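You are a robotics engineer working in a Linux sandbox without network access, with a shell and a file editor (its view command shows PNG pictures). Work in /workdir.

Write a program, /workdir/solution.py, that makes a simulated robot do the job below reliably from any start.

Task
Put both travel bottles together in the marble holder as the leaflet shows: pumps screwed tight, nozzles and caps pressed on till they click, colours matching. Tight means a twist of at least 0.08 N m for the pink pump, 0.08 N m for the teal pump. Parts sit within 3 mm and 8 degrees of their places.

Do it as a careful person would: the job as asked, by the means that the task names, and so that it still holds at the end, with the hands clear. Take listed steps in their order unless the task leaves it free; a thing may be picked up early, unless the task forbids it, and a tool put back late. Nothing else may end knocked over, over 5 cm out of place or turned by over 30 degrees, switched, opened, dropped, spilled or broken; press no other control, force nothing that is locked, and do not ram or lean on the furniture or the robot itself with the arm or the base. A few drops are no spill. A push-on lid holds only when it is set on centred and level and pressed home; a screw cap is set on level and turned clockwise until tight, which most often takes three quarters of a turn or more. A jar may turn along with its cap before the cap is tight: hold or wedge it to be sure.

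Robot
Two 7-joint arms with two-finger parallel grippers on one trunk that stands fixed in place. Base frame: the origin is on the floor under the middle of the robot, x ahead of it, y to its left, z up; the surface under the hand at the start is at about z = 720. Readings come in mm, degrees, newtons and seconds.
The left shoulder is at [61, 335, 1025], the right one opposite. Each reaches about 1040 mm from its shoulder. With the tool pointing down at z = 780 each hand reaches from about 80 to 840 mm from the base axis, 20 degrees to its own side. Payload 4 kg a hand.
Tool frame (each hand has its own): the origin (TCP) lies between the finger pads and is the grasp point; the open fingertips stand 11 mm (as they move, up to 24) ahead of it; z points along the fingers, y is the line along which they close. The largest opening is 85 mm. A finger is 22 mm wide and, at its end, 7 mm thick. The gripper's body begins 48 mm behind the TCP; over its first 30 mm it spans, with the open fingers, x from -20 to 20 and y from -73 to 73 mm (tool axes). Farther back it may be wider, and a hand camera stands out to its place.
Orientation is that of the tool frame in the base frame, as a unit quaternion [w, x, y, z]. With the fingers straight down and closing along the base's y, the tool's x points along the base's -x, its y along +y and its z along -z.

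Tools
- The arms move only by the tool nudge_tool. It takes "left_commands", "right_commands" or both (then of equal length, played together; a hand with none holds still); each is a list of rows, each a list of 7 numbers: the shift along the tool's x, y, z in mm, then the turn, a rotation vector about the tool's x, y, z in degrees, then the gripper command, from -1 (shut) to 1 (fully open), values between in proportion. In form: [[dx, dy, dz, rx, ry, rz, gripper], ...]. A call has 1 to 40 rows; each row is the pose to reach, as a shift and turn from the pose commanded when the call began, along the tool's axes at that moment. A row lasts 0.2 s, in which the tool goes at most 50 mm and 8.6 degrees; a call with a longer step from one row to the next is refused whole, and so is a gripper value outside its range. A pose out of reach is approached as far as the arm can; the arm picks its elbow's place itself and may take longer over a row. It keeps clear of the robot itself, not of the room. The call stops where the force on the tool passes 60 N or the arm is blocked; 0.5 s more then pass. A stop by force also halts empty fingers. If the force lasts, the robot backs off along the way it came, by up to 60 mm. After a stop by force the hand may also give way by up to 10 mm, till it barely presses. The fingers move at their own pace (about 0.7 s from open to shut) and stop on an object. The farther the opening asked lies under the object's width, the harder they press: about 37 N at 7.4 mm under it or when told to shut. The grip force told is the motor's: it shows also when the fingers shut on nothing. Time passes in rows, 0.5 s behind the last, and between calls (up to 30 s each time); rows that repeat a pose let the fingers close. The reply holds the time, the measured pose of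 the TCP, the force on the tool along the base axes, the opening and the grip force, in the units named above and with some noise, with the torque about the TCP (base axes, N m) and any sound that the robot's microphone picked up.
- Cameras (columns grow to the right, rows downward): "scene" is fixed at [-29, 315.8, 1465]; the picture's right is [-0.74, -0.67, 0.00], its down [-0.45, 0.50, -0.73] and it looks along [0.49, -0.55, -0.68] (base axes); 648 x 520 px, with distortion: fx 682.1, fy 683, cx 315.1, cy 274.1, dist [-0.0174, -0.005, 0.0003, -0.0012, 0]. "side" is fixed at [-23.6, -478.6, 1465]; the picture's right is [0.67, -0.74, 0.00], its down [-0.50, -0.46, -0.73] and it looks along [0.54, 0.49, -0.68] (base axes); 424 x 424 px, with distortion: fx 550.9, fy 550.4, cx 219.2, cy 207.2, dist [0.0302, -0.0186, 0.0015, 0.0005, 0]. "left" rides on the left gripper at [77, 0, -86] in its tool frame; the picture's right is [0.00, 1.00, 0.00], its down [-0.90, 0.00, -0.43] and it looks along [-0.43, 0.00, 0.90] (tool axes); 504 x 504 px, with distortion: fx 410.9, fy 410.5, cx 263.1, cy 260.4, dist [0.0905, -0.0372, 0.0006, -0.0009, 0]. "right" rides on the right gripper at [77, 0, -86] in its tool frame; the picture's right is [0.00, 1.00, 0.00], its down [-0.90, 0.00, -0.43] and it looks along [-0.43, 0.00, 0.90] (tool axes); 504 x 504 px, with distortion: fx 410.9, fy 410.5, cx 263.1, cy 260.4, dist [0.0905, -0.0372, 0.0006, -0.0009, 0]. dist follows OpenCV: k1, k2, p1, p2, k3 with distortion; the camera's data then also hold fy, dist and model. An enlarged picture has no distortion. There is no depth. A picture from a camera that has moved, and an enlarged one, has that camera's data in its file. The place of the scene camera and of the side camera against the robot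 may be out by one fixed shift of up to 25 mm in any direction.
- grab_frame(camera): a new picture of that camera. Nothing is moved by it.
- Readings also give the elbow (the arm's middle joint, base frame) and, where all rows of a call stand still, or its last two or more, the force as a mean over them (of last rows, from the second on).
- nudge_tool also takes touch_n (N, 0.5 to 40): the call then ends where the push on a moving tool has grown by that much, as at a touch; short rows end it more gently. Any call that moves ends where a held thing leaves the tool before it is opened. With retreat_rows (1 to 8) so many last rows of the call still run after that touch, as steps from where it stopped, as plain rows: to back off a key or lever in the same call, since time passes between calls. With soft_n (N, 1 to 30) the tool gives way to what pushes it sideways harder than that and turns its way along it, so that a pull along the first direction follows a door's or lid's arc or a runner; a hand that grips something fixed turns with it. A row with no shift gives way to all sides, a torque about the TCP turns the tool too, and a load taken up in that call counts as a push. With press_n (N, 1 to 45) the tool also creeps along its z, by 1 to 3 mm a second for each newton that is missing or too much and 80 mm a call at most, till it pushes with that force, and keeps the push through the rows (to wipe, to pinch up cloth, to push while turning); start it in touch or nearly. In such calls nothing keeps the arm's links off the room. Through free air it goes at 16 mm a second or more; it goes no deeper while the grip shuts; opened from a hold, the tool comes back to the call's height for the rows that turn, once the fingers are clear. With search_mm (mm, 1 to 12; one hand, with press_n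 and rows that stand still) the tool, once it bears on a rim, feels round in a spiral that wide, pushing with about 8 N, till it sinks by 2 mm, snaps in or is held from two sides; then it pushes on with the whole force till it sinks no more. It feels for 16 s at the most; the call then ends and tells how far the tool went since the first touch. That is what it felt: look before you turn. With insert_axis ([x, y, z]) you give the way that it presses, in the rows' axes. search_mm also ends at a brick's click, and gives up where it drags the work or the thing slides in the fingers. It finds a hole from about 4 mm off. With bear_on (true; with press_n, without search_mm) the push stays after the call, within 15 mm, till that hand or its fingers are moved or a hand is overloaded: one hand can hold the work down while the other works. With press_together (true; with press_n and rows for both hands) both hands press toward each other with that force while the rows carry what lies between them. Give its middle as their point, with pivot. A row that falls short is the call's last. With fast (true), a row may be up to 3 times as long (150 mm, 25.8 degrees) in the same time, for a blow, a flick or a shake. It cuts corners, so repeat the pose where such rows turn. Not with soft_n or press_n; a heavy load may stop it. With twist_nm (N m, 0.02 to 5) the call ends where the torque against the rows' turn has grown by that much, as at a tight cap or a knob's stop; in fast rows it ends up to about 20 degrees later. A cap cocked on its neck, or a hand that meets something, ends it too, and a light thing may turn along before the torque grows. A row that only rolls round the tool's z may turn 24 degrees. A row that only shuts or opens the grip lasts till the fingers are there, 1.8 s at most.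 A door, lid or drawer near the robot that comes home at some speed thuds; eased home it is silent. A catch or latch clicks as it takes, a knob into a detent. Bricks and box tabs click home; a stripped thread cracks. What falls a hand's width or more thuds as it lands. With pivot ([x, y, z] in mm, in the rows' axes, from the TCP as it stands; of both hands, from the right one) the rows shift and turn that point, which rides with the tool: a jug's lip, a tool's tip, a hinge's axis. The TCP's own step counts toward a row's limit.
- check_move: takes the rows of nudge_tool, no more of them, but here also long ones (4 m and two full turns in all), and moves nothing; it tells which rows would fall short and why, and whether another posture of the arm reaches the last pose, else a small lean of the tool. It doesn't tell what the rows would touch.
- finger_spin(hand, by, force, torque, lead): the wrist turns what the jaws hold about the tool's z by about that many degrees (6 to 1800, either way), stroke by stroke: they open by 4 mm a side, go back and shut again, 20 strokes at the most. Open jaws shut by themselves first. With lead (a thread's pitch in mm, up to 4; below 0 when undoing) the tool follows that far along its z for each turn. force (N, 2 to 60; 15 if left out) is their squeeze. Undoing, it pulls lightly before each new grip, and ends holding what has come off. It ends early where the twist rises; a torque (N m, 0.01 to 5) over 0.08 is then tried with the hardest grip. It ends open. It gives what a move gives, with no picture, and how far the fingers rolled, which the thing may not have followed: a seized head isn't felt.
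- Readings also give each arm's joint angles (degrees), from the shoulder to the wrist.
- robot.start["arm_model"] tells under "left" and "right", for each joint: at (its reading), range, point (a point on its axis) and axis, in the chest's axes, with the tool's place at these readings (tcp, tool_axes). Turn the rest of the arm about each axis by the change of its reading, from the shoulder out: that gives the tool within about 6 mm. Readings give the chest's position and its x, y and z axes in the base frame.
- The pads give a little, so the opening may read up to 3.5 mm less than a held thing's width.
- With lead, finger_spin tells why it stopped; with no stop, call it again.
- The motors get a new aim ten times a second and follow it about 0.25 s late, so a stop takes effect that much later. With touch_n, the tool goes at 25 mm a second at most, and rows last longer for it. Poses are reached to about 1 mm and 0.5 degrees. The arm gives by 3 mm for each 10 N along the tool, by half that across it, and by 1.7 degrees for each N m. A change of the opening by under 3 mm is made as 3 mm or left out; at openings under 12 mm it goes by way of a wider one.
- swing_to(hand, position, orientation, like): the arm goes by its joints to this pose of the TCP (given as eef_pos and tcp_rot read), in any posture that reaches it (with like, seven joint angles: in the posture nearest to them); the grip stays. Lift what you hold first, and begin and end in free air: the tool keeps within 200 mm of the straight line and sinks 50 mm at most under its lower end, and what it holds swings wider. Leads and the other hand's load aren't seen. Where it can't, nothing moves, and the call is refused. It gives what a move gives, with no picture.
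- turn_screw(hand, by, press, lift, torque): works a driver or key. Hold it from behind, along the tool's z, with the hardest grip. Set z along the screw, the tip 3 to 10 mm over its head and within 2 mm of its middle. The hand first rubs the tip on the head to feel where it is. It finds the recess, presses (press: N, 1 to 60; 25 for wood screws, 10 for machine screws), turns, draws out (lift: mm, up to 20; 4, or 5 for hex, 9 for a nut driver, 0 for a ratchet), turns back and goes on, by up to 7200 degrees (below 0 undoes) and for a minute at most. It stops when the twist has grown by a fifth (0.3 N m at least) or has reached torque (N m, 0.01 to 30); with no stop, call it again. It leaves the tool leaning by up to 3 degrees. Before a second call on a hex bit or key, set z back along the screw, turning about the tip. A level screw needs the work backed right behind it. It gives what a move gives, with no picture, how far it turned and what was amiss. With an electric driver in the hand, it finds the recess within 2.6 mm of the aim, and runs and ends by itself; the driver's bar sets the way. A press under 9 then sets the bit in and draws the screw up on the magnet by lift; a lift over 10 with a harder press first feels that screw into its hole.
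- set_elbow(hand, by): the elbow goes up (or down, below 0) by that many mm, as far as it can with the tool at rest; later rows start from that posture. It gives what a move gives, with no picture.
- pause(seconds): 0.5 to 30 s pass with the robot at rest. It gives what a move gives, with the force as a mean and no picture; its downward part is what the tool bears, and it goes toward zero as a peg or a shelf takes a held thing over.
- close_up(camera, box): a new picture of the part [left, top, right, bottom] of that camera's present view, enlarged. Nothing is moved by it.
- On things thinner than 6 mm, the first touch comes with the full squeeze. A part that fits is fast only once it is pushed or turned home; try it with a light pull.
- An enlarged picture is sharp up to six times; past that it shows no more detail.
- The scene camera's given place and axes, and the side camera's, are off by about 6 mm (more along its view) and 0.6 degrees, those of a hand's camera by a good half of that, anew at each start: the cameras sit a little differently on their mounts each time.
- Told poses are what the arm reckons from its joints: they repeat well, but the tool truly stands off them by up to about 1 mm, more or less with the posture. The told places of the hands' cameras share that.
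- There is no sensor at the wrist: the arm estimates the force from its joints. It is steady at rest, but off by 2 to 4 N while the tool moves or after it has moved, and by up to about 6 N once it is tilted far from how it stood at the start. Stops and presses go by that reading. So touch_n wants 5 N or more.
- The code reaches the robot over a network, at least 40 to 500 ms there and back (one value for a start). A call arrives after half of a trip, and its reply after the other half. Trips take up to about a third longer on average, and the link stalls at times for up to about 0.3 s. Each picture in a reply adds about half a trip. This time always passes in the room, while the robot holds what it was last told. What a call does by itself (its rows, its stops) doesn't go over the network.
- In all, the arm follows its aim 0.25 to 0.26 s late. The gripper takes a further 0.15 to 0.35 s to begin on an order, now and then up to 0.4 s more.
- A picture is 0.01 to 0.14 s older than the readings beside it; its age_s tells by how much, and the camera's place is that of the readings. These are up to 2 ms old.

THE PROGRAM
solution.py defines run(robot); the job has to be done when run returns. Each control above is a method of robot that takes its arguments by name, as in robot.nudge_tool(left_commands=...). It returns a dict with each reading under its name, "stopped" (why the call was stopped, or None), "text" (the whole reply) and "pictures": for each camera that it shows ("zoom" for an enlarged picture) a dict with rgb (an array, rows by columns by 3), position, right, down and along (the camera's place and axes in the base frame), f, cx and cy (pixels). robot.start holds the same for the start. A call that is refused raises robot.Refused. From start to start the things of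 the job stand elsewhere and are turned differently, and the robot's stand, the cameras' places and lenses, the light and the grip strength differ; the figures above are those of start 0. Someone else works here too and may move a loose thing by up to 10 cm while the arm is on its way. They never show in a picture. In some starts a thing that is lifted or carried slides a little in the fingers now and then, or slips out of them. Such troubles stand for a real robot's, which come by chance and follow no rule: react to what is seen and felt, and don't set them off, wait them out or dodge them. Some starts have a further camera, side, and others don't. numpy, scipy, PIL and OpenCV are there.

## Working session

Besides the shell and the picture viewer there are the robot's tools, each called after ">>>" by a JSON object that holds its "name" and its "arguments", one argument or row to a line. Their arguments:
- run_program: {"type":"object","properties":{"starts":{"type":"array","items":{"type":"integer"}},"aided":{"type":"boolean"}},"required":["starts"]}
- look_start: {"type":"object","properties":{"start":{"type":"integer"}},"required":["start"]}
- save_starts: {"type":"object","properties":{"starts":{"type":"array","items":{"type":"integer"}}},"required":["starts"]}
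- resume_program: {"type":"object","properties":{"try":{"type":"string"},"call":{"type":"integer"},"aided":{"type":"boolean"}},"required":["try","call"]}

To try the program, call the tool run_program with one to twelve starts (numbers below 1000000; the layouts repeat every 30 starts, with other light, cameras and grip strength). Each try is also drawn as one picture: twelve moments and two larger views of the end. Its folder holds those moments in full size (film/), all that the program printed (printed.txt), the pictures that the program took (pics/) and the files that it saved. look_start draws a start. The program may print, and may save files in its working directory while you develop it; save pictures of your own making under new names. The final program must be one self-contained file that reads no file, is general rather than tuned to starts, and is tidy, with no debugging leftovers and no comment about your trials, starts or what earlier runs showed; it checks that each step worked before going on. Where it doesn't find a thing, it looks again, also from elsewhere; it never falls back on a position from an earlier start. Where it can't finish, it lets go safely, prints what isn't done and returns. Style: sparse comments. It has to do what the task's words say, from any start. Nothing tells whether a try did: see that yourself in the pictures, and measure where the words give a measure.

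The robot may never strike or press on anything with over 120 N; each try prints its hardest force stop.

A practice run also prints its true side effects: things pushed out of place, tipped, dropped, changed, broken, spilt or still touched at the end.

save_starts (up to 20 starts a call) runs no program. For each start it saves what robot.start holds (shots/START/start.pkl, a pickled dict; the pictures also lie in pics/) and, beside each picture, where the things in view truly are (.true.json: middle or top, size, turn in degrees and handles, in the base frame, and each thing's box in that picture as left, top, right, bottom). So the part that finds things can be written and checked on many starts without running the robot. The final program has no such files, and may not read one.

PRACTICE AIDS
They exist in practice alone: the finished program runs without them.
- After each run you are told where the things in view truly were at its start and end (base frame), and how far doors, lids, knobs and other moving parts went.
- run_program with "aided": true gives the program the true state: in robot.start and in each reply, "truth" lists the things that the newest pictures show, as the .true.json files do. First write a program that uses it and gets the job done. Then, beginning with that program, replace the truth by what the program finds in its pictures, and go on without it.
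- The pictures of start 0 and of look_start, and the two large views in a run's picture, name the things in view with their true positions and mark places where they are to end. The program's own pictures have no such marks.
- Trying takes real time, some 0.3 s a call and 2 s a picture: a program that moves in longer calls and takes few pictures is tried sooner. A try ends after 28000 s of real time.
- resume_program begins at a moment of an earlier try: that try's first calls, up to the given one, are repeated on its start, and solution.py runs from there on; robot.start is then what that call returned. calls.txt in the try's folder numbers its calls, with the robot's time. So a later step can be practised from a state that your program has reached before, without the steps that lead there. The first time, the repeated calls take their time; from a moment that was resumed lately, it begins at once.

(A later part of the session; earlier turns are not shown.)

```bash
cd /workdir && sed -n 1,420p src/d_job.py
```

```text
# ---------------------------------------------------------------- the job

Grasp = namedtuple("Grasp", "score hand pose opening grip")
TORQUE_NOISE, TIGHT = .14, .35
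YAWS = range(0, 360, 15)
BITE = {"bottle": -10.0, "pump": 6.5, "nozzle": 4.5, "cap": 5.0, "rest": -14.0}
FIRST_CONTACT = {"bottle": TABLE + 57, "pump": TABLE + 135, "nozzle": TABLE + 104, "cap": TABLE + 117}
RESTS_AT = {"bottle": SEATED["bottle"], "pump": PUMP_LOOSE, "nozzle": TABLE + 103, "cap": TABLE + 98}
SLACK = {"bottle": 9, "pump": 6, "nozzle": 3, "cap": 3}
NUDGE = {"bottle": 2.5, "pump": 3.5, "nozzle": 1.7, "cap": 1.7}


def width(part):
    return 2 * part.shape.radius


def grip_on(part, tilt, pitch):
    """A grip that keeps the fingertips' lower corner just off the table."""
    bite = 6.5 if part.lying and part.kind != "nozzle" else BITE[part.kind]
    x, (sin, cos) = 0.0, (np.sin(np.radians(tilt)), np.cos(np.radians(tilt)))
    if tilt:
        x = np.sign(tilt) * min(0, (part.height - 2.2 - bite * cos) / abs(sin) - 11)
    return Grip(np.array([x, 0, fingertip(width(part)) - bite]), pitch, width(part))


def usual_ways(part):
    """How a thing can be taken as it lies: the tool's yaw and tilt, and the grip."""
    if part.lying:
        ways = [(part.yaw, tilt, 90 - tilt) for tilt in (45, 35, 55, 20, 0, -20)]
        ways += [(part.yaw + 180, tilt, -90 - tilt) for tilt in (0, 20, 35, -20)]
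    elif part.lean > 90:
        ways = [(yaw, tilt, 180 - tilt) for yaw in YAWS for tilt in (0, 20, 45, 55)]
    else:
        step = {"bottle": 90, "rest": 180}.get(part.kind, 15)
        ways = [(part.yaw + turn, tilt, -tilt) for turn in range(0, 360, step) for tilt in (0, 20, 35)]
    return [(yaw, tilt, grip_on(part, tilt, pitch)) for yaw, tilt, pitch in ways]


def odd_ways(part):
    """Ways to fetch a thing out of a corner: off its middle, by its ends, or a pump by its tube."""
    plain, ways = [(yaw, grip) for yaw, tilt, grip in usual_ways(part) if not tilt], []
    if part.lying and part.kind != "pump":
        low, high = np.percentile(part.shape.skin[:, 2], [0, 100])
        plain += [(yaw - 90, Grip(np.array([0, -np.sign(grip.pitch) * (low + high) / 2, fingertip(high - low) - 6.5]),
                                  grip.pitch, high - low, 90)) for yaw, grip in plain]
    for yaw, grip in plain:
        far = 22 if part.kind == "rest" or part.kind == "bottle" and part.lying and not grip.skew else 7
        ways += [(yaw, 0, grip._replace(offset=grip.offset + [x, 0, 0])) for x in (0, -far, far)]
        if part.kind == "pump":
            offset = np.array([-np.sign(grip.pitch) * 46, 0, fingertip(4.4) - 6.5])
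            ways.append((yaw, 0, Grip(offset, grip.pitch, 4.4)))
    return ways


def nudges(kind, yaw, attempt):
    """The sideways shifts at which a part is offered to its place, one after the other."""
    if kind == "pump":
        return [turned(yaw)[:, 0] * NUDGE[kind] * (0, 0, 1, -1)[attempt % 4]]
    ring = [turned(yaw + 30 * attempt + side)[:, 0] for side in (0, 180, 60, 240, 120, 300)]
    return [np.zeros(3)] + [side * NUDGE[kind] * (1, 1.5)[attempt % 2] for side in ring]


class Job:
    def __init__(self, robot):
        self.hands = [Hand(robot, "left"), Hand(robot, "right")]
        self.things, self.placed, self.done, self.footprint = {}, set(), set(), []
        self.clutter = self.fixed = self.current = None
        self.survey_shifts = cycle([(0, 0, 0), (-60, -40, -20), (-25, 45, 0)])

    @property
    def holder(self):
        return self.things["marble", "holder"]

    def stack(self, colour):
        return [self.things[colour, kind] for kind in PARTS if (colour, kind) in self.placed]

    def use(self, hand):
        self.give_way(hand)
        if not hand.lens.calibrated:
            self.calibrate(hand)

    def give_way(self, hand):
        for other in self.hands:
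            if other is not hand or other.twisted and not other.part:
                other.park()

    # ------------------------------------------------------------ looking

    def survey(self):
        """Looks over the whole table, each time from other places; gives the keys of what it found."""
        views, pairs, shift = [], [], next(self.survey_shifts)
        for hand in self.hands:
            self.give_way(hand)
            ys = [30, 120, 210] if hand.side == "left" else [-90, -180, -270, -360]
            for x, tilt in ((680, 28), (530, 22), (380, 15)):
                row = []
                for y in ys:
                    pose = Pose(np.add([x, y, TABLE + 400], shift), 180, tilt)
                    hand.travel(pose.moved(-pose.R @ CAMERA))
                    row.append(hand.look())
                    row[-1].learn_white()
                views += row
                pairs += zip(row, row[1:])
                ys.reverse()
        if not self.placed:
            self.clutter = Clutter(pairs)
        found = self.update(views, 7)
        if not self.things:
            raise Trouble("nothing of the job is in sight")
        self.clutter.forget(self.things.values())
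        self.fixed = self.clutter.surface()
        self.footprint += [t.p[:2] for t in self.things.values()]
        return found

    def update(self, views, tolerance):
        """Takes over the places of the things that these views show; gives their keys."""
        stacks = [t.p[:2] for t in map(self.things.get, self.placed)]
        found = find(views, tolerance, lambda p: self.clutter.in_front(p) and
                     all(norm(p[:2] - s) > 21 for s in stacks))
        found = {key: t for key, t in found.items() if key not in self.placed and not self.is_held(key)}
        for key, thing in found.items():
            if key[1] == "holder" and key in self.things:
                self.shift_holder(thing, 0, 0)
            else:
                self.things[key] = thing
        return set(found)

    def is_held(self, key):
        return any(h.part is not None and (h.part.colour, h.part.kind) == key for h in self.hands)

    def shift_holder(self, first, turn, shift):
        """Sets the holder, with all that is in it, to a turn and shift from a pose."""
        change, origin = turned(first.yaw + turn - self.holder.yaw), self.holder.p
        for thing in [self.holder] + self.stack("pink") + self.stack("teal"):
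            thing.R, thing.p = change @ thing.R, first.p + shift + change @ (thing.p - origin)

    def viewpoint(self, hand, point, yaw, angle, height=0):
        """The easiest pose from which the hand sees a point, tilted outward if it lies far."""
        points = self.obstacles(point, ())
        poses = [Pose(UP * (hand.cruise(tilt) + height), yaw, tilt).sighting(point, angle) for tilt in (0, 20, 35)]
        return next((p for p in poses if hand.ease(p) > 3 and clearance(p, OPEN, points) > 10), None)

    def look_round(self, hand, point, count, stations=((16, 110),), tolerance=4):
        """Looks at a place from several sides and takes over what is there."""
        azimuth, views = bearing(point - hand.shoulder), []
        turns = np.linspace(60, 300, count)
        for i, turn in enumerate(turns if hand.pose.yaw < azimuth + 180 else turns[::-1]):
            pose = self.viewpoint(hand, point, azimuth + turn, *stations[i % len(stations)])
            if pose:
                hand.travel(pose)
                views.append(hand.look())
        return views, self.update(views, tolerance)

    def calibrate(self, hand):
        """Finds the camera's true mounting from views of the parts with the wrist turned all round."""
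        parts = [t for key, t in self.things.items() if t.kind in PARTS and key not in self.placed]
        middle = hand.shoulder + unit(np.mean([t.p for t in parts], 0) - hand.shoulder) * 560
        hand.set_opening(OPEN)
        for part in sorted(parts, key=lambda t: norm(t.p - middle) + 60 * (t.kind != "bottle"))[:3]:
            views, found = self.look_round(hand, part.p, 6, ((10, 10), (28, 100), (28, 10), (10, 100)), 9)
            things = [self.things[key] for key in found if key[1] != "rest"]
            things = sorted((t for t in things if sum(v.shows(t.p, 30) for v in views) > 3),
                            key=lambda t: norm(t.p - part.p))[:4]
            if things:
                settle(views, things, hand.lens, (10, 5, 2.5, 1.2, .7))
                if max(np.median([agreement([v], t) for v in views]) for t in things) > .7:
                    hand.lens.calibrated = True
                    return
            hand.lens.error = np.zeros(6)
        raise Trouble(f"the {hand.side} camera could not be calibrated")

    def looker(self, point):
        hand = min(self.hands, key=lambda h: (not h.lens.calibrated, norm(point - h.shoulder)))
        self.use(hand)
        hand.set_opening(OPEN)
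        return hand

    def search(self, key, near=None):
        """Finds a thing that isn't where it was: first near that place, then all over the table."""
        if near is not None and key in self.look_round(self.looker(near), near, 4)[1]:
            return
        if key not in self.survey() and not (key[1] in PUSH_FITS and self.search_holder(key)):
            raise Trouble(f"the {' '.join(key)} is not in sight")

    def search_holder(self, key):
        """Looks for a small part that has fallen onto the holder's top."""
        hand = self.looker(self.holder.p)
        views = [v.lowered(self.holder.height) for v in self.look_round(hand, self.holder.p, 6)[0]]
        for score, thing in candidates(views, *key, 4):
            thing.p = thing.p + UP * self.holder.height
            if score > .04 and (abs((thing.p - self.holder.p) @ self.holder.R) < [72, 34, 20]).all():
                self.things[key] = thing
                return True
        return False

    def recheck(self, hand, part, close):
        """Refines a loose thing's place from where the hand is; tells whether it still lies as it was known to."""
        view = hand.look(part.p, (75 if close else 170) + 60 * (part.kind not in PUSH_FITS))
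        trial = part.at(part.R, part.p)
        settle([view], [trial], gates=(8, 4, 2, 1, .7))
        other = part.kind in PUSH_FITS and other_rest(view, trial)
        if other:
            part.R, part.p = other.R, other.p
            return False
        if agreement([view], trial) < .55:
            hand.rise()
            self.search((part.colour, part.kind), part.p)
            return False
        part.R, part.p = trial.R, trial.p
        if close:
            return True
        for key, thing in self.things.items():
            if thing is not part and key not in self.placed and thing.kind != "holder" and view.shows(thing.p, 0):
                trial = thing.at(thing.R, thing.p)
                settle([view], [trial])
                if agreement([view], trial, within=1.2) > .4:
                    thing.R, thing.p = trial.R, trial.p
        if part.kind in PUSH_FITS and view.reversed(part):
            part.R = part.R @ turned(0, 180)
            return False
        return True

    def check_holder(self, views, colour):
        """Refines the holder's place and that of one bottle in it; tells whether they are still there."""
        first, stack = self.holder.at(self.holder.R, self.holder.p), self.stack(colour)
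        things = [self.holder] + self.stack("pink") + self.stack("teal")
        before, results = poses_of(things), []
        for turn, gates in (0, (3, 1.5, .8)), (0, (14, 7, 3, 1.5, .8)), (-8, (5, 3, 1.5, .8)):
            shift = (first.R - turned(turn) @ first.R) @ POCKET[colour]
            fit(views, things, [10] * 3, lambda x: self.shift_holder(first, turn + x[2], shift + [*x[:2], 0]), gates)
            start = poses_of(stack)

            def change(x):
                for thing, R, p in start:
                    thing.R, thing.p = turned(x[2]) @ R, p + [x[0], x[1], 0]

            if stack:
                fit(views, stack, [2, 2, 3], change, (2.5, 1.2, .7))
            seen = {t: agreement(views, t, [u for u in things[1:] if u is not t])
                    for t in things if t.kind in ("holder", "bottle")}
            if seen[stack[0] if stack else self.holder] > .5:
                results.append((sum(seen.values()), poses_of(things)))
            restore(before)
        restore(max(results, key=lambda r: r[0])[1] if results else before)
        return bool(results)

    def check_grip(self, hand, view):
        """Measures how the part sits in the fingers; most likely it can only have slid down."""
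        (R, p), first = hand.measured(), hand.grip
        held = first.carrying(hand.part, R, p)
        axes = R.T @ turned(hand.pose.yaw)

        def change(x):
            hand.grip = first._replace(offset=first.offset + axes @ x[:3], pitch=first.pitch + x[3])
            now = hand.grip.carrying(held, R, p)
            held.R, held.p = now.R, now.p

        results = [(.3, first)]
        fits = [([.01, .5, 3, .01], (3, 1.5, .7), 0), ([.01, .5, 8, .01], (12, 6, 3, 1.5, .7), .03)]
        if held.kind not in PUSH_FITS:
            fits.append(([5, .5, 8, 12], (16, 8, 4, 2, 1, .6), .15))
        for spreads, gates, handicap in fits:
            fit([view], [held], spreads, change, gates)
            results.append((agreement([view], held, within=.6) - handicap, hand.grip))
            if results[-1][0] > .47:
                return
        hand.grip = max(results, key=lambda r: r[0])[1]
        if hand.grip is first:
            raise Trouble(f"the {held} is not in the fingers as it should be")

    def check_tube(self, hand, view):
        """Corrects the grip on a pump by where the end of its tube is seen."""
        R, p = hand.measured()
        pump, ahead = hand.grip.carrying(hand.part, R, p), turned(hand.pose.yaw)[:, 0]
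        longer = view.tube_end(pump)
        if longer is not None:
            rays = [(q - view.pose()[1]) for q in (pump.p, pump.place(-UP * pump.shape.foot))]
            to_collar, to_end = [ray / (ray @ ahead) for ray in rays]
            far = longer / (to_end[2] - .7 * to_collar[2])
            hand.grip = hand.grip._replace(offset=hand.grip.offset + .7 * far * to_collar @ R,
                                           pitch=hand.grip.pitch - np.degrees(.3 * far / pump.shape.foot))

    def check_from_side(self, hand, view, stack):
        """A slanting view only tells whether the bottle is there, and its place across the view."""
        start, across = poses_of(stack), hand.pose.R[:, 1]

        def change(x):
            restore((thing, R, p + across * x[0] + UP * x[1]) for thing, R, p in start)

        shift = fit([view], stack, [2, 2], change, (4, 2, 1))
        seen = agreement([view], stack[0], stack[1:], 1.2) > .45 and norm(shift) < 4
        change([shift[0] * seen, 0])
        return seen

    def side_views(self, hand, part):
        hand.set_opening(OPEN)
        top, points = np.r_[part.p[:2], TABLE + 75], self.obstacles(part.p, ())
        options = []
        for yaw in YAWS:
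            pose = Pose(UP * hand.cruise(0), yaw, 0.0).sighting(top, 40)
            poses = [pose.moved(pose.R[:, 1] * side) for side in (-25, 25)]
            options.append((min(hand.ease(*poses), 3 * min(clearance(p, OPEN, points) for p in poses) - 30)
                            - abs(wrap(yaw - self.holder.yaw + 90, 180)) / 6
                            - abs(hand.wind(pose).yaw - hand.pose.yaw) / 25, yaw, poses))
        views = []
        for pose in max(options)[2]:
            hand.travel(pose)
            views.append(hand.look(top - UP * 5, 130))
        return views

    def inspect(self, hand, part):
        """Measures the newest part in the holder; gives how far it is off its axis, or None if it isn't seen."""
        views, stack, results = self.side_views(hand, part), self.stack(part.colour), []
        for z in sorted({RESTS_AT[part.kind], SEATED[part.kind]}, key=lambda z: abs(z - part.p[2])):
            part.R, part.p = turned(part.yaw), self.seat(part, z)
            if not self.check_holder(views, part.colour):
                continue
            R, p = part.R, part.p

            def change(x):
                part.R, part.p = spin([x[3], x[4], 0]) @ R, p + x[:3]

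            if part is not stack[0]:
                fit(views, stack, [1.5, 1.5, 3, 3, 3], change, (3, 1.5, .7))
            seen = np.mean([agreement([v], part, stack[:-1], .6) for v in views])
            results.append((seen, z, norm((part.p - self.seat(part, z))[:2]), part.R, part.p))
            if seen > .75:
                break
        if results and max(results)[0] > .5:
            _, _, off, part.R, part.p = max(results)
            return off

    def confirm(self, hand, part):
        """Inspects a part, from another side if need be; looks for it elsewhere if it isn't there."""
        key = part.colour, part.kind
        for _ in range(2):
            off = self.inspect(hand, part)
            if off is not None:
                return off
            hand.mishaps.append(hand.pose)
            self.find_holder(hand, part.colour)
        self.placed.discard(key)
        try:
            self.search(key, np.r_[part.p[:2], TABLE])
        except Trouble:
            self.placed.add(key)
            raise
        raise Trouble(f"the {part} was not in its place")

    def find_holder(self, hand, colour):
        views, found = self.look_round(hand, self.holder.p, 4)
        if not self.check_holder(views, colour) and ("marble", "holder") not in found:
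            raise Trouble("the holder is not in sight")

    # ------------------------------------------------------------ planning

    def obstacles(self, near, ignore):
        points = np.vstack([self.fixed] + [t.place(t.shape.skin) for key, t in self.things.items()
                                           if t not in ignore and not self.is_held(key)])
        return points[norm((points - near)[:, :2]) < 330]

    def seat(self, part, z):
        if part.kind == "bottle":
            return np.r_[self.holder.place(POCKET[part.colour])[:2], z]
        return np.r_[self.things[part.colour, "bottle"].p[:2], z]

    def grasps(self, part, hand, ways=usual_ways, ignore=()):
        points, found = self.obstacles(part.p, (part, *ignore)), []
        for yaw, tilt, grip in ways(part):
            pose = grip.placing(part.p, yaw, tilt + grip.pitch)
            ease = hand.ease(pose, pose.at_height(hand.cruise(tilt, part, grip)))
            for spare in (14, 8) if ease > 0 else ():
                room = clearance(pose, grip.width + spare, points)
                if room > 1:
                    cost = abs(tilt - 45) / 2 if part.lean > 45 else abs(tilt) * 1.5
                    cost += (14 - spare) + abs(hand.wind(pose).yaw - hand.pose.yaw) / 40
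                    cost += 100 * (not hand.lens.calibrated) + 10 * (ways is odd_ways)
                    found.append(Grasp(ease + 4 * min(room, 10) - cost, hand, pose, grip.width + spare, grip))
        return found

    def seat_poses(self, hand, part, grip):
        """The ways in which a part held like this can be set in its place, as (score, yaw, hover)."""
        if abs(grip.pitch) > (8 if part.kind in PUSH_FITS else 62):
            return []
        point = self.seat(part, RESTS_AT[part.kind])
        points, found = self.obstacles(point, (part, *self.stack(part.colour))), []
        target, angle = self.holder.p if part.kind == "bottle" else self.seat(part, TABLE + 62), 11
        if part.kind == "pump":
            x, _, z = grip.carrying(part, np.eye(3), 0).place(-UP * part.shape.foot) - CAMERA
            angle = np.degrees(np.arctan2(-x, z))
        for yaw in self.holder.yaw + np.arange(0, 360, 90 if part.kind == "bottle" else 15):
            pose = grip.placing(point, yaw)
            hover = pose.at_height(hand.cruise(pose.tilt, part, grip) + 8).sighting(target, angle)
            ease = hand.ease(pose, hover, pose.at_height(hover.p[2]))
            if ease > 0:
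                room = min(clearance(p, width(part) + 14, points) for p in (pose, hover))
                if room > 4:
                    turn = abs(hand.wind(pose).yaw - hand.pose.yaw)
                    found.append((ease + 2 * min(room, 15) - turn / 30, yaw, hover))
        return sorted(found, key=lambda s: -s[0])

    def can_work(self, hand, part):
        point = self.seat(part, TABLE + 150)
        return hand.ease(Pose(point, bearing(point - hand.shoulder) + 180, 0.0)) > 4

    def direct_grasp(self, part, hands=None):
        """The best grasp from which the part can go straight to its place, or be turned toward upright."""
        if part.toppled:
            options = [g for hand in hands or self.hands for g in self.grasps(part, hand) if g.pose.tilt >= 45]
            return max(options, key=lambda g: g.score, default=None)
        options = []
        for hand in hands or self.hands:
            seats = {}
            for grasp in self.grasps(part, hand) if self.can_work(hand, part) else ():
                if part.lying and grasp.grip.pitch < 0:
                    continue
                if grasp.grip.pitch not in seats:
                    seats[grasp.grip.pitch] = self.seat_poses(hand, part, grasp.grip)
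                if seats[grasp.grip.pitch]:
                    idle = 10 * (norm(hand.pose.p - hand.home) < 10)
```

```bash
cd /workdir && sed -n 420,800p src/d_job.py
```

```text
                    idle = 10 * (norm(hand.pose.p - hand.home) < 10)
                    options.append(grasp._replace(score=grasp.score + seats[grasp.grip.pitch][0][0] - idle))
        return max(options, key=lambda g: g.score, default=None)

    def loose_grasp(self, part, hands=None, ignore=()):
        options = [g for hand in hands or self.hands for ways in (usual_ways, odd_ways)
                   for g in self.grasps(part, hand, ways, ignore)]
        return max(options, key=lambda g: g.score, default=None)

    def free_place(self, hand, part, grip, tilt, onward=True):
        """A pose for putting a part down in the open, from where it can go on to its place."""
        points = self.obstacles(self.holder.p, (part,))
        hull = cv2.convexHull(np.float32(self.footprint))
        grid = np.mgrid[200:850:15, -400:400:15].reshape(2, -1).T.astype(float)
        inside = np.array([cv2.pointPolygonTest(hull, tuple(q), True) for q in grid])
        everything = np.vstack([self.fixed] + [t.place(t.shape.skin) for t in self.things.values() if t is not part])
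        around = cKDTree(everything[:, :2])
        room = around.query(grid)[0]
        merit = np.minimum(room, 65) + np.minimum(inside, 40) - norm(grid - (hand.pose.p + self.holder.p)[:2] / 2) / 8
        merit[(inside < -5) | (room < 30)] = -np.inf
        z = TABLE + (part.shape.radius if abs(tilt) == 90 else part.shape.foot)
        best, tried = None, []
        for i in np.argsort(-merit):
            if merit[i] == -np.inf or len(tried) > 40 or best and len(tried) > 5:
                break
            if any(norm(grid[i] - q) < 35 for q in tried):
                continue
            tried.append(grid[i])
            points = self.obstacles(np.r_[grid[i], z], (part,))
            onward_score = {}
            for yaw in range(0, 360, 30):
                there = part.at(turned(yaw + grip.skew, tilt), [*grid[i], z])
                pose = grip.placing(there.p, yaw, tilt)
                pose = pose.at_height(max(pose.p[2], TABLE + 1.5 - underside(pose.tilt, grip.width)))
                ease = hand.ease(pose, pose.at_height(hand.cruise(pose.tilt)))
                if (ease < 3 or clearance(pose, grip.width + 14, points) < 6
                        or around.query(there.place(part.shape.skin)[::5, :2])[0].min() < 10):
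                    continue
                way = yaw if there.lying else yaw % 90 * (part.kind == "bottle")
                if way not in onward_score:
                    grasp = self.direct_grasp(there) if onward else None
                    onward_score[way] = grasp.score if grasp else -200 * onward
                score = ease / 2 + merit[i] + onward_score[way] - abs(hand.wind(pose).yaw - hand.pose.yaw) / 30
                if onward_score[way] > -200 and (not best or score > best[0]):
                    best = score, pose
        if not best and onward:
            return self.free_place(hand, part, grip, tilt, False)
        if not best:
            raise Trouble(f"there is no free place for the {part}")
        return best[1]

    # ------------------------------------------------------------ handling

    def pick(self, part, grasp, choose):
        """Goes for a loose thing, looking again on the way; tells whether it could be taken as planned."""
        hand = grasp.hand
        above = grasp.pose.at_height(hand.cruise(grasp.pose.tilt))
        hand.travel(max((above.sighting(part.p, 20), above), key=lambda p: min(hand.ease(p), 5)))
        grasp = self.recheck(hand, part, False) and choose(part, [hand])
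        if not grasp:
            return False
        hand.travel(grasp.pose.at_height(hand.cruise(grasp.pose.tilt)))
        hand.set_opening(grasp.opening)
        hand.reach(grasp.pose.moved(UP * 35), part)
        if not self.recheck(hand, part, True):
            return False
        yaw = grasp.pose.yaw
        if part.lying or part.kind in ("bottle", "rest"):
            yaw += wrap(part.yaw - yaw, 90)
        pose = hand.wind(grasp.grip.placing(part.p, yaw, grasp.pose.tilt + grasp.grip.pitch))
        hand.move(pose.moved(UP * 33))
        hand.reach(pose, part)
        hand.set_opening(grasp.grip.width - 4.5)
        if abs(hand.read("grip_width") - grasp.grip.width + .5) > 2.2:
            raise Trouble(f"the fingers missed the {part}")
        R, p = hand.measured()
        offset = np.where([1, 0, 1], (part.p - p) @ R, grasp.grip.offset)
        hand.part, hand.grip = part, grasp.grip._replace(offset=offset)
        part.hidden_below = -np.inf
        return True

    def release(self, hand):
        part = hand.part
        there = hand.grip.carrying(part, *hand.measured())
        part.R, part.p = there.R, there.p
        opening, hand.part, hand.grip = hand.grip.width + 10, None, None
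        hand.set_opening(opening)
        hand.move(hand.pose.moved(UP * 25), 12)
        hand.rise()

    def put_down(self, hand, onward=True):
        part, grip = hand.part, hand.grip
        tilt = np.sign(grip.pitch) * 90 * np.ceil((abs(grip.pitch) - 47) / 90)
        if part.kind == "pump":
            tilt = np.copysign(90, grip.pitch)
        pose = self.free_place(hand, part, grip, tilt, onward)
        hand.travel(pose.at_height(hand.cruise(pose.tilt)))
        pose = hand.wind(pose)
        hand.move(pose.moved(UP * 35), 25)
        hand.lower(pose.moved(-UP * 1), 6)
        self.release(hand)
        part.R = turned(pose.yaw + grip.skew, tilt)
        part.p[2] = TABLE + part.height

    def make_room(self, part):
        """Moves aside what keeps the fingers from a part."""
        others = [t for key, t in self.things.items() if t is not part and key not in self.placed
                  and t.kind != "holder" and norm(t.p - part.p) < 130]
        blockers = [t for t in others if self.loose_grasp(part, ignore=[t])] or others
        for thing in sorted(blockers, key=lambda t: norm(t.p - part.p)):
            grasp = self.loose_grasp(thing)
            if not grasp:
                continue
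            self.use(grasp.hand)
            if not self.pick(thing, grasp, self.loose_grasp):
                return
            if thing.kind == "rest":
                return self.slide_rest(grasp.hand, part)
            return self.put_down(grasp.hand)
        raise Trouble(f"there is no way to take the {part}")

    def slide_rest(self, hand, part):
        rest = hand.part
        skin_ = rest.place(rest.shape.skin)[:, :2]
        others = cKDTree(self.obstacles(rest.p, (rest,))[:, :2])
        blocked = cKDTree(part.place(part.shape.solids[0])[:, :2])
        shifts = [turned(yaw)[:, 0] * far for yaw in YAWS for far in (22, 32)]

        def merit(shift):
            scrape = min(others.query(skin_ + shift[:2] * s)[0].min() for s in (.5, 1))
            return min(blocked.query(skin_ + shift[:2])[0].min(), 30) + 5 * min(scrape, 5) - norm(shift) / 4

        shift = max(shifts, key=merit)
        hand.move(hand.pose.moved(UP * 2), 5)
        hand.move(hand.pose.moved(shift), 5)
        hand.lower(hand.pose.moved(-UP * 3), 6)
        self.release(hand)
        rest.R, rest.p[2] = turned(rest.yaw), TABLE + rest.shape.foot

    def fetch(self, key):
        """Takes a part so that it can go to its place, by way of a free spot if it must."""
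        for _ in range(10):
            if key not in self.things:
                self.search(key)
            part = self.things[key]
            direct = self.direct_grasp(part)
            grasp = direct or self.loose_grasp(part)
            if not grasp:
                self.make_room(part)
            elif not grasp.hand.lens.calibrated:
                self.use(grasp.hand)
            else:
                self.use(grasp.hand)
                if not self.pick(part, grasp, self.direct_grasp if direct else self.loose_grasp):
                    continue
                if direct and not part.toppled:
                    return grasp.hand
                self.put_down(grasp.hand)
        raise Trouble(f"the {' '.join(key)} could not be brought within reach")

    def set_on(self, hand):
        """Lines the held part up with its place and lowers it till it rests there."""
        part, looks = hand.part, 0
        stack = self.stack(part.colour)
        for attempt in range(5):
            ways = self.seat_poses(hand, part, hand.grip)
            if not ways:
                raise Trouble(f"the {part} can't be set on as it is held")
            _, yaw, hover = ways[0]
            hand.travel(hover)
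            view = hand.look_at_load()
            self.check_grip(hand, view)
            if stack and hover.tilt < -15:
                seen = self.check_from_side(hand, view, stack) or looks
            else:
                seen = self.check_holder([view], part.colour)
            if not seen:
                if looks == 2:
                    break
                self.find_holder(hand, part.colour)
                looks += 1
                continue
            if part.kind == "pump":
                self.check_tube(hand, view)
            if part.kind == "bottle":
                yaw += wrap(self.holder.yaw - yaw, 90)
            pose = hand.wind(hand.grip.placing(self.seat(part, RESTS_AT[part.kind]), yaw))
            height = pose.p[2] + FIRST_CONTACT[part.kind] - RESTS_AT[part.kind] + 7
            hand.move(pose.at_height(max(height + 5, hand.cruise(pose.tilt))), 20)
            for shift in nudges(part.kind, yaw, attempt - looks):
                hand.move(pose.moved(shift).at_height(height), 20)
                if self.work_in(hand, pose.moved(shift)):
                    return
                height = hand.touched[2] + 5
                hand.move(hand.pose.at_height(height), 5)
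            if not self.lift_off(hand):
                return
        raise Trouble(f"the {part} would not go into its place")

    def work_in(self, hand, pose):
        """Lowers the held part; tells whether it went in rather than landing on a rim."""
        kind, hand.heard = hand.part.kind, ""
        if hand.lower(pose.moved(-UP * 2.5), 7) > 2.5 + SLACK[kind]:
            return False
        if kind in PUSH_FITS:
            hand.set_opening(0)
        # a nozzle's socket is shallow: only sinking under a light push shows that the stem is in it
        return kind != "nozzle" or hand.push(17) or hand.pose.p[2] < hand.touched[2] - .6

    def above(self, hand, part, point, opening):
        """The handiest pose with the fingers straight down at a point over a bottle."""
        points = self.obstacles(part.p, self.stack(part.colour))
        return hand.wind(max((Pose(point, yaw, 0.0) for yaw in YAWS), key=lambda p: hand.ease(p) +
                             clearance(p, opening, points) - abs(hand.wind(p).yaw - hand.pose.yaw) / 30))

    def hold_on_top(self, hand, part, middle, bite):
        """Puts the open fingers round the part on a bottle."""
        point = middle + UP * (fingertip(width(part)) - bite)
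        pose = self.above(hand, part, point, width(part) + 14)
        hand.travel(pose.at_height(hand.cruise(0)))
        hand.set_opening(width(part) + 14)
        hand.reach(pose, part)

    def screw(self, hand, pump):
        """Runs the pump down its thread and tightens it; tells whether it resisted enough."""
        self.hold_on_top(hand, pump, self.seat(pump, min(pump.p[2], PUMP_LOOSE)), 3.5)
        lowest = SEATED["pump"] + fingertip(width(pump)) - 5.5
        far = bool(pump.p[2] > PUMP_LOOSE - 1.5)
        for by, torque in [(720, .15)] * far + [(360, .08)] * 3:
            reply = hand.call("finger_spin", hand=hand.side, by=by, force=15, torque=torque, lead=3)
            hand.reckon()
            hand.opening = width(pump) + 12
            if reply.get("stopped") or hand.pose.p[2] < lowest:
                break
        felt = 0
        for _ in range(8):
            torque = self.tighten(hand, pump)
            felt += torque * (torque > TORQUE_NOISE)
            if felt > TIGHT:
                break
        hand.rise()
        pump.p[2] = SEATED["pump"]
        return felt > TIGHT

    def tighten(self, hand, pump):
        """One hard twist with the holder pressed to the table; the torque is read as it drops on letting go."""
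        pose = self.above(hand, pump, self.seat(pump, SEATED["pump"] + fingertip(width(pump)) - 2.5), width(pump) + 12)
        hand.move(pose.moved(UP * 12))
        hand.reach(pose, pump)
        hand.set_opening(0)
        turns = [0, 0, 0, 3, 6, 9, 12, 15, 15, 15]
        hand.send([[0, 0, 0, 0, 0, turn] for turn in turns], press_n=13, twist_nm=.7)
        torque = hand.read("moment")[2]
        hand.set_opening(width(pump) + 12)
        hand.reckon()
        return abs(torque - hand.read("moment")[2])

    def press_from_above(self, hand, part):
        pose = self.above(hand, part, part.p + UP * (part.shape.foot + fingertip(0)), 0)
        hand.travel(pose.at_height(hand.cruise(0) + 15))
        hand.set_opening(0)
        hand.lower(pose.moved(-UP * 3), 6)
        hand.heard = ""
        clicked = hand.push(22, 33, 45, 45)
        hand.rise()
        return clicked

    def mount(self, key):
        self.current, kind, fast = key, key[1], False
        tops = [t.place(t.shape.skin)[:, 2].max() for t in self.things.values()]
        for hand in self.hands:
            hand.skyline = np.clip(max(tops) + 15, TABLE + 95, SKYLINE)
        if key not in self.placed:
            hand = self.fetch(key)
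            self.set_on(hand)
            fast = kind in PUSH_FITS and hand.push(22, 33, 45)
            self.placed.add(key)
            self.release(hand)
        part = self.things[key]
        part.hidden_below = TABLE + 25
        hand = min(self.hands, key=lambda h: (not self.can_work(h, part), norm(h.pose.p - h.home) < 10))
        self.use(hand)
        for _ in range(4):
            off = self.confirm(hand, part)
            high = part.p[2] - SEATED[kind]
            leeway = 1.2 if kind == "nozzle" and part.p[2] > RESTS_AT[kind] - .7 else 3.5
            if part.lean > 9 or off > leeway or part.p[2] > RESTS_AT[kind] + SLACK[kind]:
                if self.take_off(hand, part):
                    raise Trouble(f"the {part} sat askew")
            elif kind == "bottle" or fast and high < 2.5:
                part.R, part.p = turned(part.yaw), part.p if kind == "bottle" else self.seat(part, SEATED[kind])
                self.done.add(key)
                return
            fast = self.screw(hand, part) if kind == "pump" else self.press_from_above(hand, part) or high < 1
        raise Trouble(f"the {part} would not go home")

    def take_off(self, hand, part):
        """Takes a part off again; tells whether it came free of its bottle."""
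        self.hold_on_top(hand, part, part.p, BITE[part.kind])
        hand.set_opening(width(part) - 4.5)
        if hand.read("grip_width") < width(part) - 3:
            raise Trouble(f"the fingers missed the {part}")
        R, p = hand.measured()
        hand.part, hand.grip = part, Grip((part.p - p) @ R * [1, 0, 1], 0.0, width(part))
        if not self.lift_off(hand):
            self.release(hand)
            return False
        self.placed.discard((part.colour, part.kind))
        return True

    def lift_off(self, hand):
        """Raises the held part from its place, but lowers it again if the bottle comes along."""
        low, bottle = hand.pose.at_height(hand.touched[2]), self.things[hand.part.colour, "bottle"]
        before, held = hand.look_at_load(), hand.grip.carrying(hand.part, *hand.measured())
        hand.move(low.moved(UP * 13), 5)
        if hand.part is not bottle and carried_along(before, hand.look_at_load(), bottle, held):
            hand.lower(low)
            return False
        hand.rise()
        return True

    def recover(self):
        """Leaves the hands empty and above everything."""
        for hand in self.hands:
            if hand.part and hand.read("grip_width") > hand.grip.width - 3:
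                try:
                    self.put_down(hand, False)
                except Trouble:
                    pass
            part, grip, hand.part, hand.grip = hand.part, hand.grip, None, None
            if hand.pose.p[2] < hand.cruise(hand.pose.tilt) - 3:
                hand.set_opening(max(hand.opening, float(hand.read("grip_width")) + 8))
            hand.rise()
            if not part:
                continue
            key, spot = (part.colour, part.kind), grip.carrying(part, *hand.measured()).p
            if key == self.current and norm(spot - self.seat(part, spot[2])) < 8:
                part.R, part.p = turned(self.holder.yaw), self.seat(part, RESTS_AT[part.kind])
                self.placed.add(key)
            else:
                self.search(key, np.r_[spot[:2], TABLE])

    def attempt(self, step, *arguments, tries=7):
        for _ in range(tries):
            try:
                step(*arguments)
                return True
            except Trouble as trouble:
                print(f"Retrying: {trouble}")
                try:
                    self.recover()
                except Trouble as trouble:
                    print(f"Retrying: {trouble}")
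        return False

    def begin(self):
        for hand in self.hands:
            hand.lift_elbow()
        self.survey()
        if ("marble", "holder") not in self.things:
            raise Trouble("the holder is not in sight")

    def run(self):
        steps = [(colour, kind) for kind in PARTS for colour in COLOURS]
        if self.attempt(self.begin, tries=3):
            for hand in self.hands[::-1]:
                self.attempt(self.use, hand, tries=1)
            given_up = set()
            for key in steps:
                if key[0] not in given_up and not self.attempt(self.mount, key):
                    given_up.add(key[0])
        for hand in self.hands:
            self.attempt(hand.park, tries=2)
        left = [" ".join(key) for key in steps if key not in self.done]
        print("Not done: " + ", ".join(left) if left else "Both bottles are put together.")


def run(robot):
    Job(robot).run()
```

```bash
cd /workdir && cat src/a_shapes.py src/c_arm.py
```

```text
"""Puts the two travel bottles together in the marble holder. Lengths in mm, angles in degrees."""
from collections import namedtuple
from copy import copy
from functools import cached_property
from itertools import cycle

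import cv2
import numpy as np
from scipy.ndimage import binary_dilation, distance_transform_edt, gaussian_filter1d, label, map_coordinates
from scipy.optimize import least_squares
from scipy.spatial import cKDTree
from scipy.spatial.transform import Rotation

TABLE = 720.0
UP, LEVEL = np.array([0.0, 0.0, 1.0]), np.array([1.0, 1.0, 0.0])
COLOURS = ("pink", "teal")


class Trouble(Exception):
    """A step did not work; it may be tried again."""


def spin(vector):
    return Rotation.from_rotvec(vector, degrees=True).as_matrix()


def rotvec(R):
    return Rotation.from_matrix(R).as_rotvec(degrees=True)


def turned(yaw, tilt=0.0):
    """A tilt about y, then a turn about z."""
    a, b = np.radians([yaw, tilt])
    ca, sa, cb, sb = np.cos(a), np.sin(a), np.cos(b), np.sin(b)
    return np.array([[ca * cb, -sa, ca * sb], [sa * cb, ca, sa * sb], [-sb, 0, cb]])


def bearing(v):
    return np.degrees(np.arctan2(v[1], v[0]))


def wrap(angle, period=360):
    return (angle + period / 2) % period - period / 2


def norm(v):
    return np.linalg.norm(v, axis=-1)


def unit(v):
    return v / (norm(v)[..., None] + 1e-12)


# ---------------------------------------------------------------- shapes

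def cylinder(r, low, high, bevel=0.0):
    a = np.linspace(0, 2 * np.pi, 48, endpoint=False)
    rings = [(r, low), (r, high - bevel)] + [(r - .3 * bevel, high - .3 * bevel), (r - bevel, high)] * (bevel > 0)
    return np.vstack([np.c_[s * np.cos(a), s * np.sin(a), np.full(48, z)] for s, z in rings])


def block(a, b, low, high, corner=0.0):
    points = np.array([[i * (a - corner), j * (b - corner), z]
                       for i in (1, -1) for j in (1, -1) for z in (low + corner, high - corner)])
    if corner:
        around = unit(np.mgrid[-1:2, -1:2, -1:2].reshape(3, -1).T.astype(float))
        points = (points[:, None] + corner * around).reshape(-1, 3)
    return points


def skin(a, b, low, high, round_=False):
    """Points on the surface of a block or a cylinder, for collision checks."""
    axes = [np.linspace(lo, hi, int((hi - lo) / 4) + 2) for lo, hi in ((-a, a), (-b, b), (low, high))]
    P = np.stack(np.meshgrid(*axes), -1).reshape(-1, 3)
    P = P[(abs(P[:, 0]) == a) | (abs(P[:, 1]) == b) | (P[:, 2] == low) | (P[:, 2] == high)]
    if round_:
        P[:, :2] = unit(P[:, :2]) * abs(P[:, :2]).max(1)[:, None]
    return P


# solids: the coloured convex pieces; foot and radius: height of the origin standing and lying;
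# standing and lying: the turns about the vertical that look different
Kind = namedtuple("Kind", "solids skin foot radius standing lying")
KINDS = {
    "bottle": Kind([block(17, 17, -29, 29, 3), cylinder(8.6, 29, 41, 1.5)],
                   np.vstack([skin(17, 17, -29, 29), skin(9, 9, 29, 41, True)]),
                   29, 17, range(0, 90, 15), range(0, 360, 20)),
    "pump": Kind([cylinder(13.45, -8.35, 8.35)],
                 np.vstack([skin(13.5, 13.5, -8.4, 8.4, True), skin(10, 10, 8.4, 14.6, True),
                            skin(2.2, 2.2, -56.5, 22.5, True)]),
                 56.5, 13.45, (), range(0, 180, 10)),
    "nozzle": Kind([cylinder(7.9, -7.5, 7.5, 1)], skin(8, 8, -7.5, 7.5, True), 7.5, 7.9, (0,), range(0, 180, 15)),
    "cap": Kind([cylinder(13.45, -13.25, 13.25, 1.3)], skin(13.5, 13.5, -13.25, 13.25, True),
                13.25, 13.45, (0,), range(0, 180, 15)),
    "label": Kind([block(20, 4.5, 0, 0)], None, 27.2, 0, range(0, 180, 10), ()),
    "holder": Kind([], skin(72, 34, -27.2, 0), 27.2, 34, (), ()),
    "rest": Kind([block(50, 24, -29, 29, 1)], skin(50, 24, -29, 29), 29, 24, range(0, 180, 10), ()),
}
PARTS = ("bottle", "pump", "nozzle", "cap")
PUSH_FITS = ("nozzle", "cap")
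FERRULE = cylinder(10, 8.35, 14.6)
TUBE = np.outer(np.arange(24, 56, 3), -UP)
END_RINGS = {"cap": (3, 6, 8, 12), "nozzle": (.5, 1, 1.5, 5)}
POCKET = {"pink": np.array([-40.0, 0, 0]), "teal": np.array([40.0, 0, 0])}
LABEL = np.array([0.0, -26, 0])
SEATED = {"bottle": TABLE + 37, "pump": TABLE + 74, "nozzle": TABLE + 96, "cap": TABLE + 96}
PUMP_LOOSE = TABLE + 82


class Thing:
    def __init__(self, colour, kind, R, p):
        self.colour, self.kind, self.shape = colour, kind, KINDS[kind]
        self.R, self.p = np.array(R, float), np.array(p, float)
        self.hidden_below = -np.inf

    def __str__(self):
        return f"{self.colour} {self.kind}"

    def at(self, R, p):
        return Thing(self.colour, self.kind, R, p)

    def place(self, points):
        return points @ self.R.T + self.p

    def solids(self):
        if self.kind == "holder":
            return [(c, self.place(KINDS["label"].solids[0] + POCKET[c] + LABEL)) for c in COLOURS]
        solids = [(self.colour, s) for s in self.shape.solids] + [("wood", FERRULE)] * (self.kind == "pump")
        return [(c, np.maximum(self.place(s), [-np.inf, -np.inf, self.hidden_below])) for c, s in solids]

    @property
    def lying(self):
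        return abs(self.R[2, 2]) < .5

    @property
    def height(self):
        """Of the origin, over what the thing rests on."""
        return self.shape.radius if self.lying else self.shape.foot

    @property
    def toppled(self):
        return self.kind != "pump" and self.lean > 45

    @property
    def yaw(self):
        return bearing(self.R[:, 2 if self.lying else 0])

    @property
    def lean(self):
        return np.degrees(np.arccos(np.clip(self.R[2, 2], -1, 1)))


def poses_of(things):
    return [(t, t.R, t.p) for t in things]


def restore(poses):
    for thing, R, p in poses:
        thing.R, thing.p = R, p


# ---------------------------------------------------------------- arms

DOWN = np.diag([-1.0, 1.0, -1.0])
CAMERA = np.array([77.0, 0.0, -86.0])
OPEN = 85.0
SKYLINE = TABLE + 122


class Pose(namedtuple("Pose", "p yaw tilt")):
    """A tool pose: fingers down, tilted about their closing line, turned about the vertical."""

    @property
    def R(self):
        return turned(self.yaw, self.tilt) @ DOWN

    def moved(self, shift):
        return self._replace(p=self.p + shift)

    def toward(self, goal, share):
        return Pose(*[a + (b - a) * share for a, b in zip(self, goal)])

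    def at_height(self, z):
        return self.moved(UP * (z - self.p[2]))

    def sighting(self, point, angle):
        """Shifted level, so that the camera has the point at that angle from the fingers' direction."""
        ray = self.R @ turned(0, -angle)[:, 2]
        eye = self.p + self.R @ CAMERA
        return self.moved(point - eye - ray * (point - eye)[2] / ray[2])


class Grip(namedtuple("Grip", "offset pitch width skew", defaults=[0])):
    """Where a part is in the tool's frame, how it is tilted and turned against it, and its width there."""

    def carrying(self, part, R, p):
        return part.at(R @ DOWN @ turned(self.skew, self.pitch), p + R @ self.offset)

    def placing(self, point, yaw, tilt=0.0):
        pose = Pose(point, yaw, tilt - self.pitch)
        return pose.moved(-pose.R @ self.offset)


def fingertip(opening):
    return 11 + 57 * (np.sqrt(1 - (opening / 114 - .105) ** 2) - .766)


def gripper_boxes(opening):
    """Lower and upper corners of the blocks that make up the y > 0 half of a hand."""
    tip, y = fingertip(opening), opening / 2
    return np.array([
        [[-11, y, tip - 22], [11, y + 7.5, tip]],
        [[-13.5, y, tip - 32], [13.5, y + 15, tip - 22]],
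        [[-14, y, tip - 42], [14, y + 24, tip - 32]],
        [[-20, 0, -78], [20, y + 31, tip - 42]],
        [[-15, 0, -78], [15, y * .7 + 42, tip - 54]],
        [[-15, 0, -78], [15, y * .4 + 55, tip - 65]],
        [[-15, 0, -78], [15, y * .2 + 64, -58]],
        [[-40, 0, -150], [40, 70, -72]],
        [[30, 0, -130], [102, 25, -70]],
        [[-50, 0, -330], [95, 52, -140]]])


def underside(tilt, opening):
    """Height of the hand's lowest point, from the TCP."""
    up = Pose(0, 0, tilt).R[2]
    return (gripper_boxes(opening) * up).min(1).sum(1).min()


def clearance(pose, opening, points):
    q = (points - pose.p) @ pose.R
    q[:, 1] = abs(q[:, 1])
    q = q[(q[:, 1] < 100) & (abs(q[:, 0] - 25) < 105) & (q[:, 2] < 50)]
    gaps = [norm(np.maximum(np.maximum(lo - q, q - hi), 0)).min(initial=25) for lo, hi in gripper_boxes(opening)]
    return min(gaps)


class Hand:
    def __init__(self, robot, side):
        self.robot, self.side, self.lens = robot, side, Lens()
        self.readings = dict(robot.start)
        model = robot.start["arm_model"][side]
        points, tcp = np.array(model["point"], float), np.array(model["tcp"], float)
        self.shoulder = np.array(robot.start["chest position"]) + points[1] @ np.array(robot.start["chest axes"])
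        self.links = norm(np.diff([points[1], points[3], points[5], tcp], axis=0))
        self.roll_sign = np.sign(np.dot(model["axis"][6], tcp - points[5]))
        self.home = np.array([300, np.sign(self.shoulder[1]) * 550, TABLE + 360])
        self.opening, self.part, self.grip, self.heard = OPEN, None, None, ""
        self.mishaps, self.skyline, self.touched = [], SKYLINE, None
        self.reckon()

    def read(self, name):
        return np.array(self.readings[f"{self.side}_{name}"], float)

    def measured(self):
        w, x, y, z = self.read("tcp_rot")
        return Rotation.from_quat([x, y, z, w]).as_matrix(), self.read("eef_pos")

    def reckon(self):
        """Takes the pose from the readings; the last joint tells how the wrist is wound."""
        R, p = self.aim = self.measured()
        self.samples = 0
        forearm = p - self.links[2] * R[:, 2] - self.read("elbow")
        wound = bearing(forearm) + 180 - self.roll_sign * self.read("joint angles")[6]
        yaw = wound + wrap(bearing(R[:, 1]) - 90 - wound)
        self.pose = Pose(p, yaw, np.degrees(np.arctan2(R[2, 0], -R[2, 2])))

    def wind(self, pose):
        """The same pose, with the count of turns at which the wrist can hold it."""
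        azimuth = bearing(pose.p - self.links[2] * pose.R[:, 2] - self.shoulder)
        return pose._replace(yaw=azimuth + (pose.yaw - azimuth) % 360)

    def elbow_for(self, wrist):
        upper, fore, _ = self.links
        d, out = norm(wrist - self.shoulder), unit(wrist - self.shoulder)
        along = (upper ** 2 - fore ** 2 + d ** 2) / (2 * d)
        return self.shoulder + along * out + unit(UP - out[2] * out) * np.sqrt(max(upper ** 2 - along ** 2, 0))

    def ease(self, *poses):
        """Roughly the degrees left to the nearest joint limit; below 0 is out of reach."""
        margins = [30.0]
        for pose in poses:
            x, y, z = pose.R.T
            wrist = pose.p - self.links[2] * z
            forearm = unit(wrist - self.elbow_for(wrist))
            d, bend = norm(wrist - self.shoulder), np.degrees(np.arccos(forearm @ z))
            level = (pose.yaw - bearing(wrist - self.shoulder)) % 360
            swing = wrap(np.degrees(np.arctan2(-forearm @ y, -forearm @ x)) - level)
            apart = min(norm((p - other * [1, -1, 1])[:2]) - room
                        for p in (pose.p, wrist) for other, room in ((self.home, 200), (self.shoulder, 150)))
            margins += [(self.links[:2].sum() - 8 - d) / 2, (d - 270) / 3, 110 - bend, bend - 18, 85 - abs(swing),
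                        168 - abs(level + swing - 180), 168 - abs(level - 180), apart / 2, wrist[0] - 130]
            failures = sum(norm(pose.p - m.p) < 40 and abs(wrap(pose.yaw - m.yaw)) < 20 and abs(pose.tilt - m.tilt) < 6
                           for m in self.mishaps)
            if failures:
                margins.append(1.5 - failures)
        return min(margins)

    def call(self, name, **arguments):
        try:
            reply = getattr(self.robot, name)(**arguments)
        except self.robot.Refused as refusal:
            raise Trouble(f"{name} was refused: {refusal}")
        self.readings.update(reply)
        self.heard += str(reply.get("heard") or "")
        return reply

    def send(self, steps, **options):
        rows = [[*map(float, step), float(self.opening / (OPEN / 2) - 1)] for step in steps]
        return self.call("nudge_tool", **{f"{self.side}_commands": rows}, **options)

    def move(self, goal, pace=40, again=True, **options):
        """Goes in a straight line, or as far as a touch that was asked for."""
        start = self.pose
        angle = np.hypot(goal.yaw - start.yaw, goal.tilt - start.tilt)
        if angle > 160:
            self.move(start.toward(goal, .5), pace)
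            return self.move(goal, pace)
        R, p = self.aim
        count = int(np.clip(1.5 * max(norm(goal.p - p) / pace, angle / 8) + 1.5, 1, 38))
        t = np.arange(1, count + 1) / count
        path = [start._replace(p=p).toward(goal, s) for s in (t if options else np.r_[t * t * (3 - 2 * t), 1])]
        stop = self.send([[*(q.p - p) @ R, *rotvec(R.T @ q.R)] for q in path], **options).get("stopped")
        now_R, now_p = self.measured()
        if stop or norm(now_p - goal.p) > 3.5 or norm(rotvec(goal.R.T @ now_R)) > 3:
            self.reckon()
            if options and ("as much as was asked" in str(stop) or not stop and norm((now_p - goal.p)[:2]) < 3):
                return
            if "left the tool" in str(stop):
                raise Trouble(f"the {self.part} slipped out of the fingers")
            if again and not stop:
                return self.move(goal, pace, False, **options)
            self.mishaps.append(goal)
            raise Trouble(f"the {self.side} hand did not get there: {stop or 'out of reach'}")
        # each move lands a little off the commanded pose, so that pose is tracked by a running mean
        self.samples = min(self.samples + 1, 5)
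        self.aim = (goal.R @ spin(rotvec(goal.R.T @ now_R) / self.samples), goal.p + (now_p - goal.p) / self.samples)
        self.pose = goal

    def lower(self, goal, force=7):
        """Feels its way to the goal; gives the distance by which a touch kept it short."""
        self.move(goal, 5, touch_n=force)
        self.touched = self.read("eef_pos")
        return self.touched[2] - goal.p[2]

    def reach(self, goal, what):
        if self.lower(self.wind(goal), 8) > 2.5:
            self.mishaps.append(goal)
            raise Trouble(f"the hand met something at the {what}")

    def press(self, force, shift):
        steps = [[*shift @ self.pose.R * share, 0, 0, 0] for share in (.5, 1, 1, 1, 1)]
        self.send(steps, press_n=force, insert_axis=(-UP @ self.pose.R).tolist())
        self.reckon()

    def push(self, *forces):
        """Presses with these forces in turn till a click is heard, steering against the arm's sideways give."""
        before, total = 4, np.zeros(3)
        inward = unit((self.shoulder - self.touched) * LEVEL)
        for force in forces:
            if self.heard:
                break
            shift = inward * .085 * (force - before) + (self.touched - self.read("eef_pos")) * LEVEL
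            self.press(force, shift)
            before, total = force, total + shift
        if before > 4:
            self.press(4, -total)
        return "snap" in self.heard or "click" in self.heard

    def set_opening(self, opening):
        if opening != self.opening:
            self.opening = float(np.clip(opening, 0, OPEN))
            self.send([[0] * 6] * 2)

    def cruise(self, tilt, part=None, grip=None):
        """The TCP's height at which the hand and its load pass over everything on the table."""
        part, grip = part or self.part, grip or self.grip
        if not part:
            return SKYLINE - underside(tilt, 30)
        load = grip.carrying(part, Pose(0, 0, tilt).R, 0).place(part.shape.skin)
        return self.skyline - min(underside(tilt, 30), load[:, 2].min())

    def rise(self):
        height = self.cruise(self.pose.tilt)
        if self.pose.p[2] < height - 3:
            self.move(self.pose.at_height(height), 25 if self.part else 40)

    def travel(self, goal):
        """Goes over everything, with the fingers straightened on the way where the wrist needs that."""
        self.rise()
        start, goal = self.pose, self.wind(goal)
        level = [start.toward(goal, s)._replace(tilt=0.0) for s in (0, .5, 1)]
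        first, middle, last = [p.at_height(max(p.p[2], self.cruise(0))) for p in level]
        enough = min(self.ease(start, goal), 5) - 1

        def merit(route):
            return min(enough, self.ease(*[a.toward(b, s) for a, b in zip([start] + route, route)
                                           for s in np.linspace(0, 1, 9)]))

        for pose in max(([goal], [middle, goal], [first, goal], [last, goal], [first, last, goal]), key=merit):
            self.move(pose, 30 if self.part else 45)
        self.lift_elbow()

    @property
    def twisted(self):
        _, lean, twist, _, _, bend, _ = self.read("joint angles")
        return lean < -25 or abs(twist) > 100 or bend < 0

    def lift_elbow(self):
        _, lean, twist = self.read("joint angles")[:3]
        if lean > 15 and abs(twist) > 45:
            self.call("set_elbow", hand=self.side, by=150)

    def park(self):
        """Goes aside and takes up the usual posture."""
        azimuth = bearing(self.home - self.shoulder)
        pose = Pose(self.home, azimuth + 180, 0.0)
        if self.read("joint angles")[5] < 0:
            self.move(self.pose.at_height(self.home[2]))
        elif norm(self.pose.p - self.home) > 10:
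            self.travel(pose)
        if abs(self.read("joint angles")[2]) > 25 or self.twisted:
            self.call("swing_to", hand=self.side, position=self.home.tolist(),
                      orientation=np.roll(Rotation.from_matrix(pose.R).as_quat(), 1).tolist(),
                      like=[-abs(azimuth), 0, 0, 100, 0, 80, 0])
            self.reckon()

    def look_at_load(self):
        """A picture without the finger pads, which mirror the colour of what they hold."""
        view, (R, p) = self.look(), self.measured()
        y, tip = self.grip.width / 2, fingertip(self.grip.width)
        finger = block(12, 5, tip - 40, tip + 1)
        view.blind = [view.project(p + (finger + [0, side * (y + 4), 0]) @ R.T) for side in (-1, 1)]
        return view

    def look(self, point=None, size=0):
        """A picture; with a point, enlarged to show a field of that size around it."""
        if point is not None:
            R, p = self.measured()
            first = self.robot.start["pictures"][self.side]
            q = ((point - p) @ R - CAMERA) @ turned(0, -25.5)
            side = len(first["rgb"])
            half = np.clip(first["f"] * size / 2 / q[2], side / 10, side / 2)
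            middle = np.clip(np.array([q[1], -q[0]]) / q[2] * first["f"] + [first["cx"], first["cy"]],
                             half, side - half)
            if half < .4 * side:
                box = [int(v) for v in (*(middle - half), *(middle - half + int(2 * half)))]
                return View(self.call("close_up", camera=self.side, box=box)["pictures"]["zoom"], self.lens)
        return View(self.call("grab_frame", camera=self.side)["pictures"][self.side], self.lens)
```

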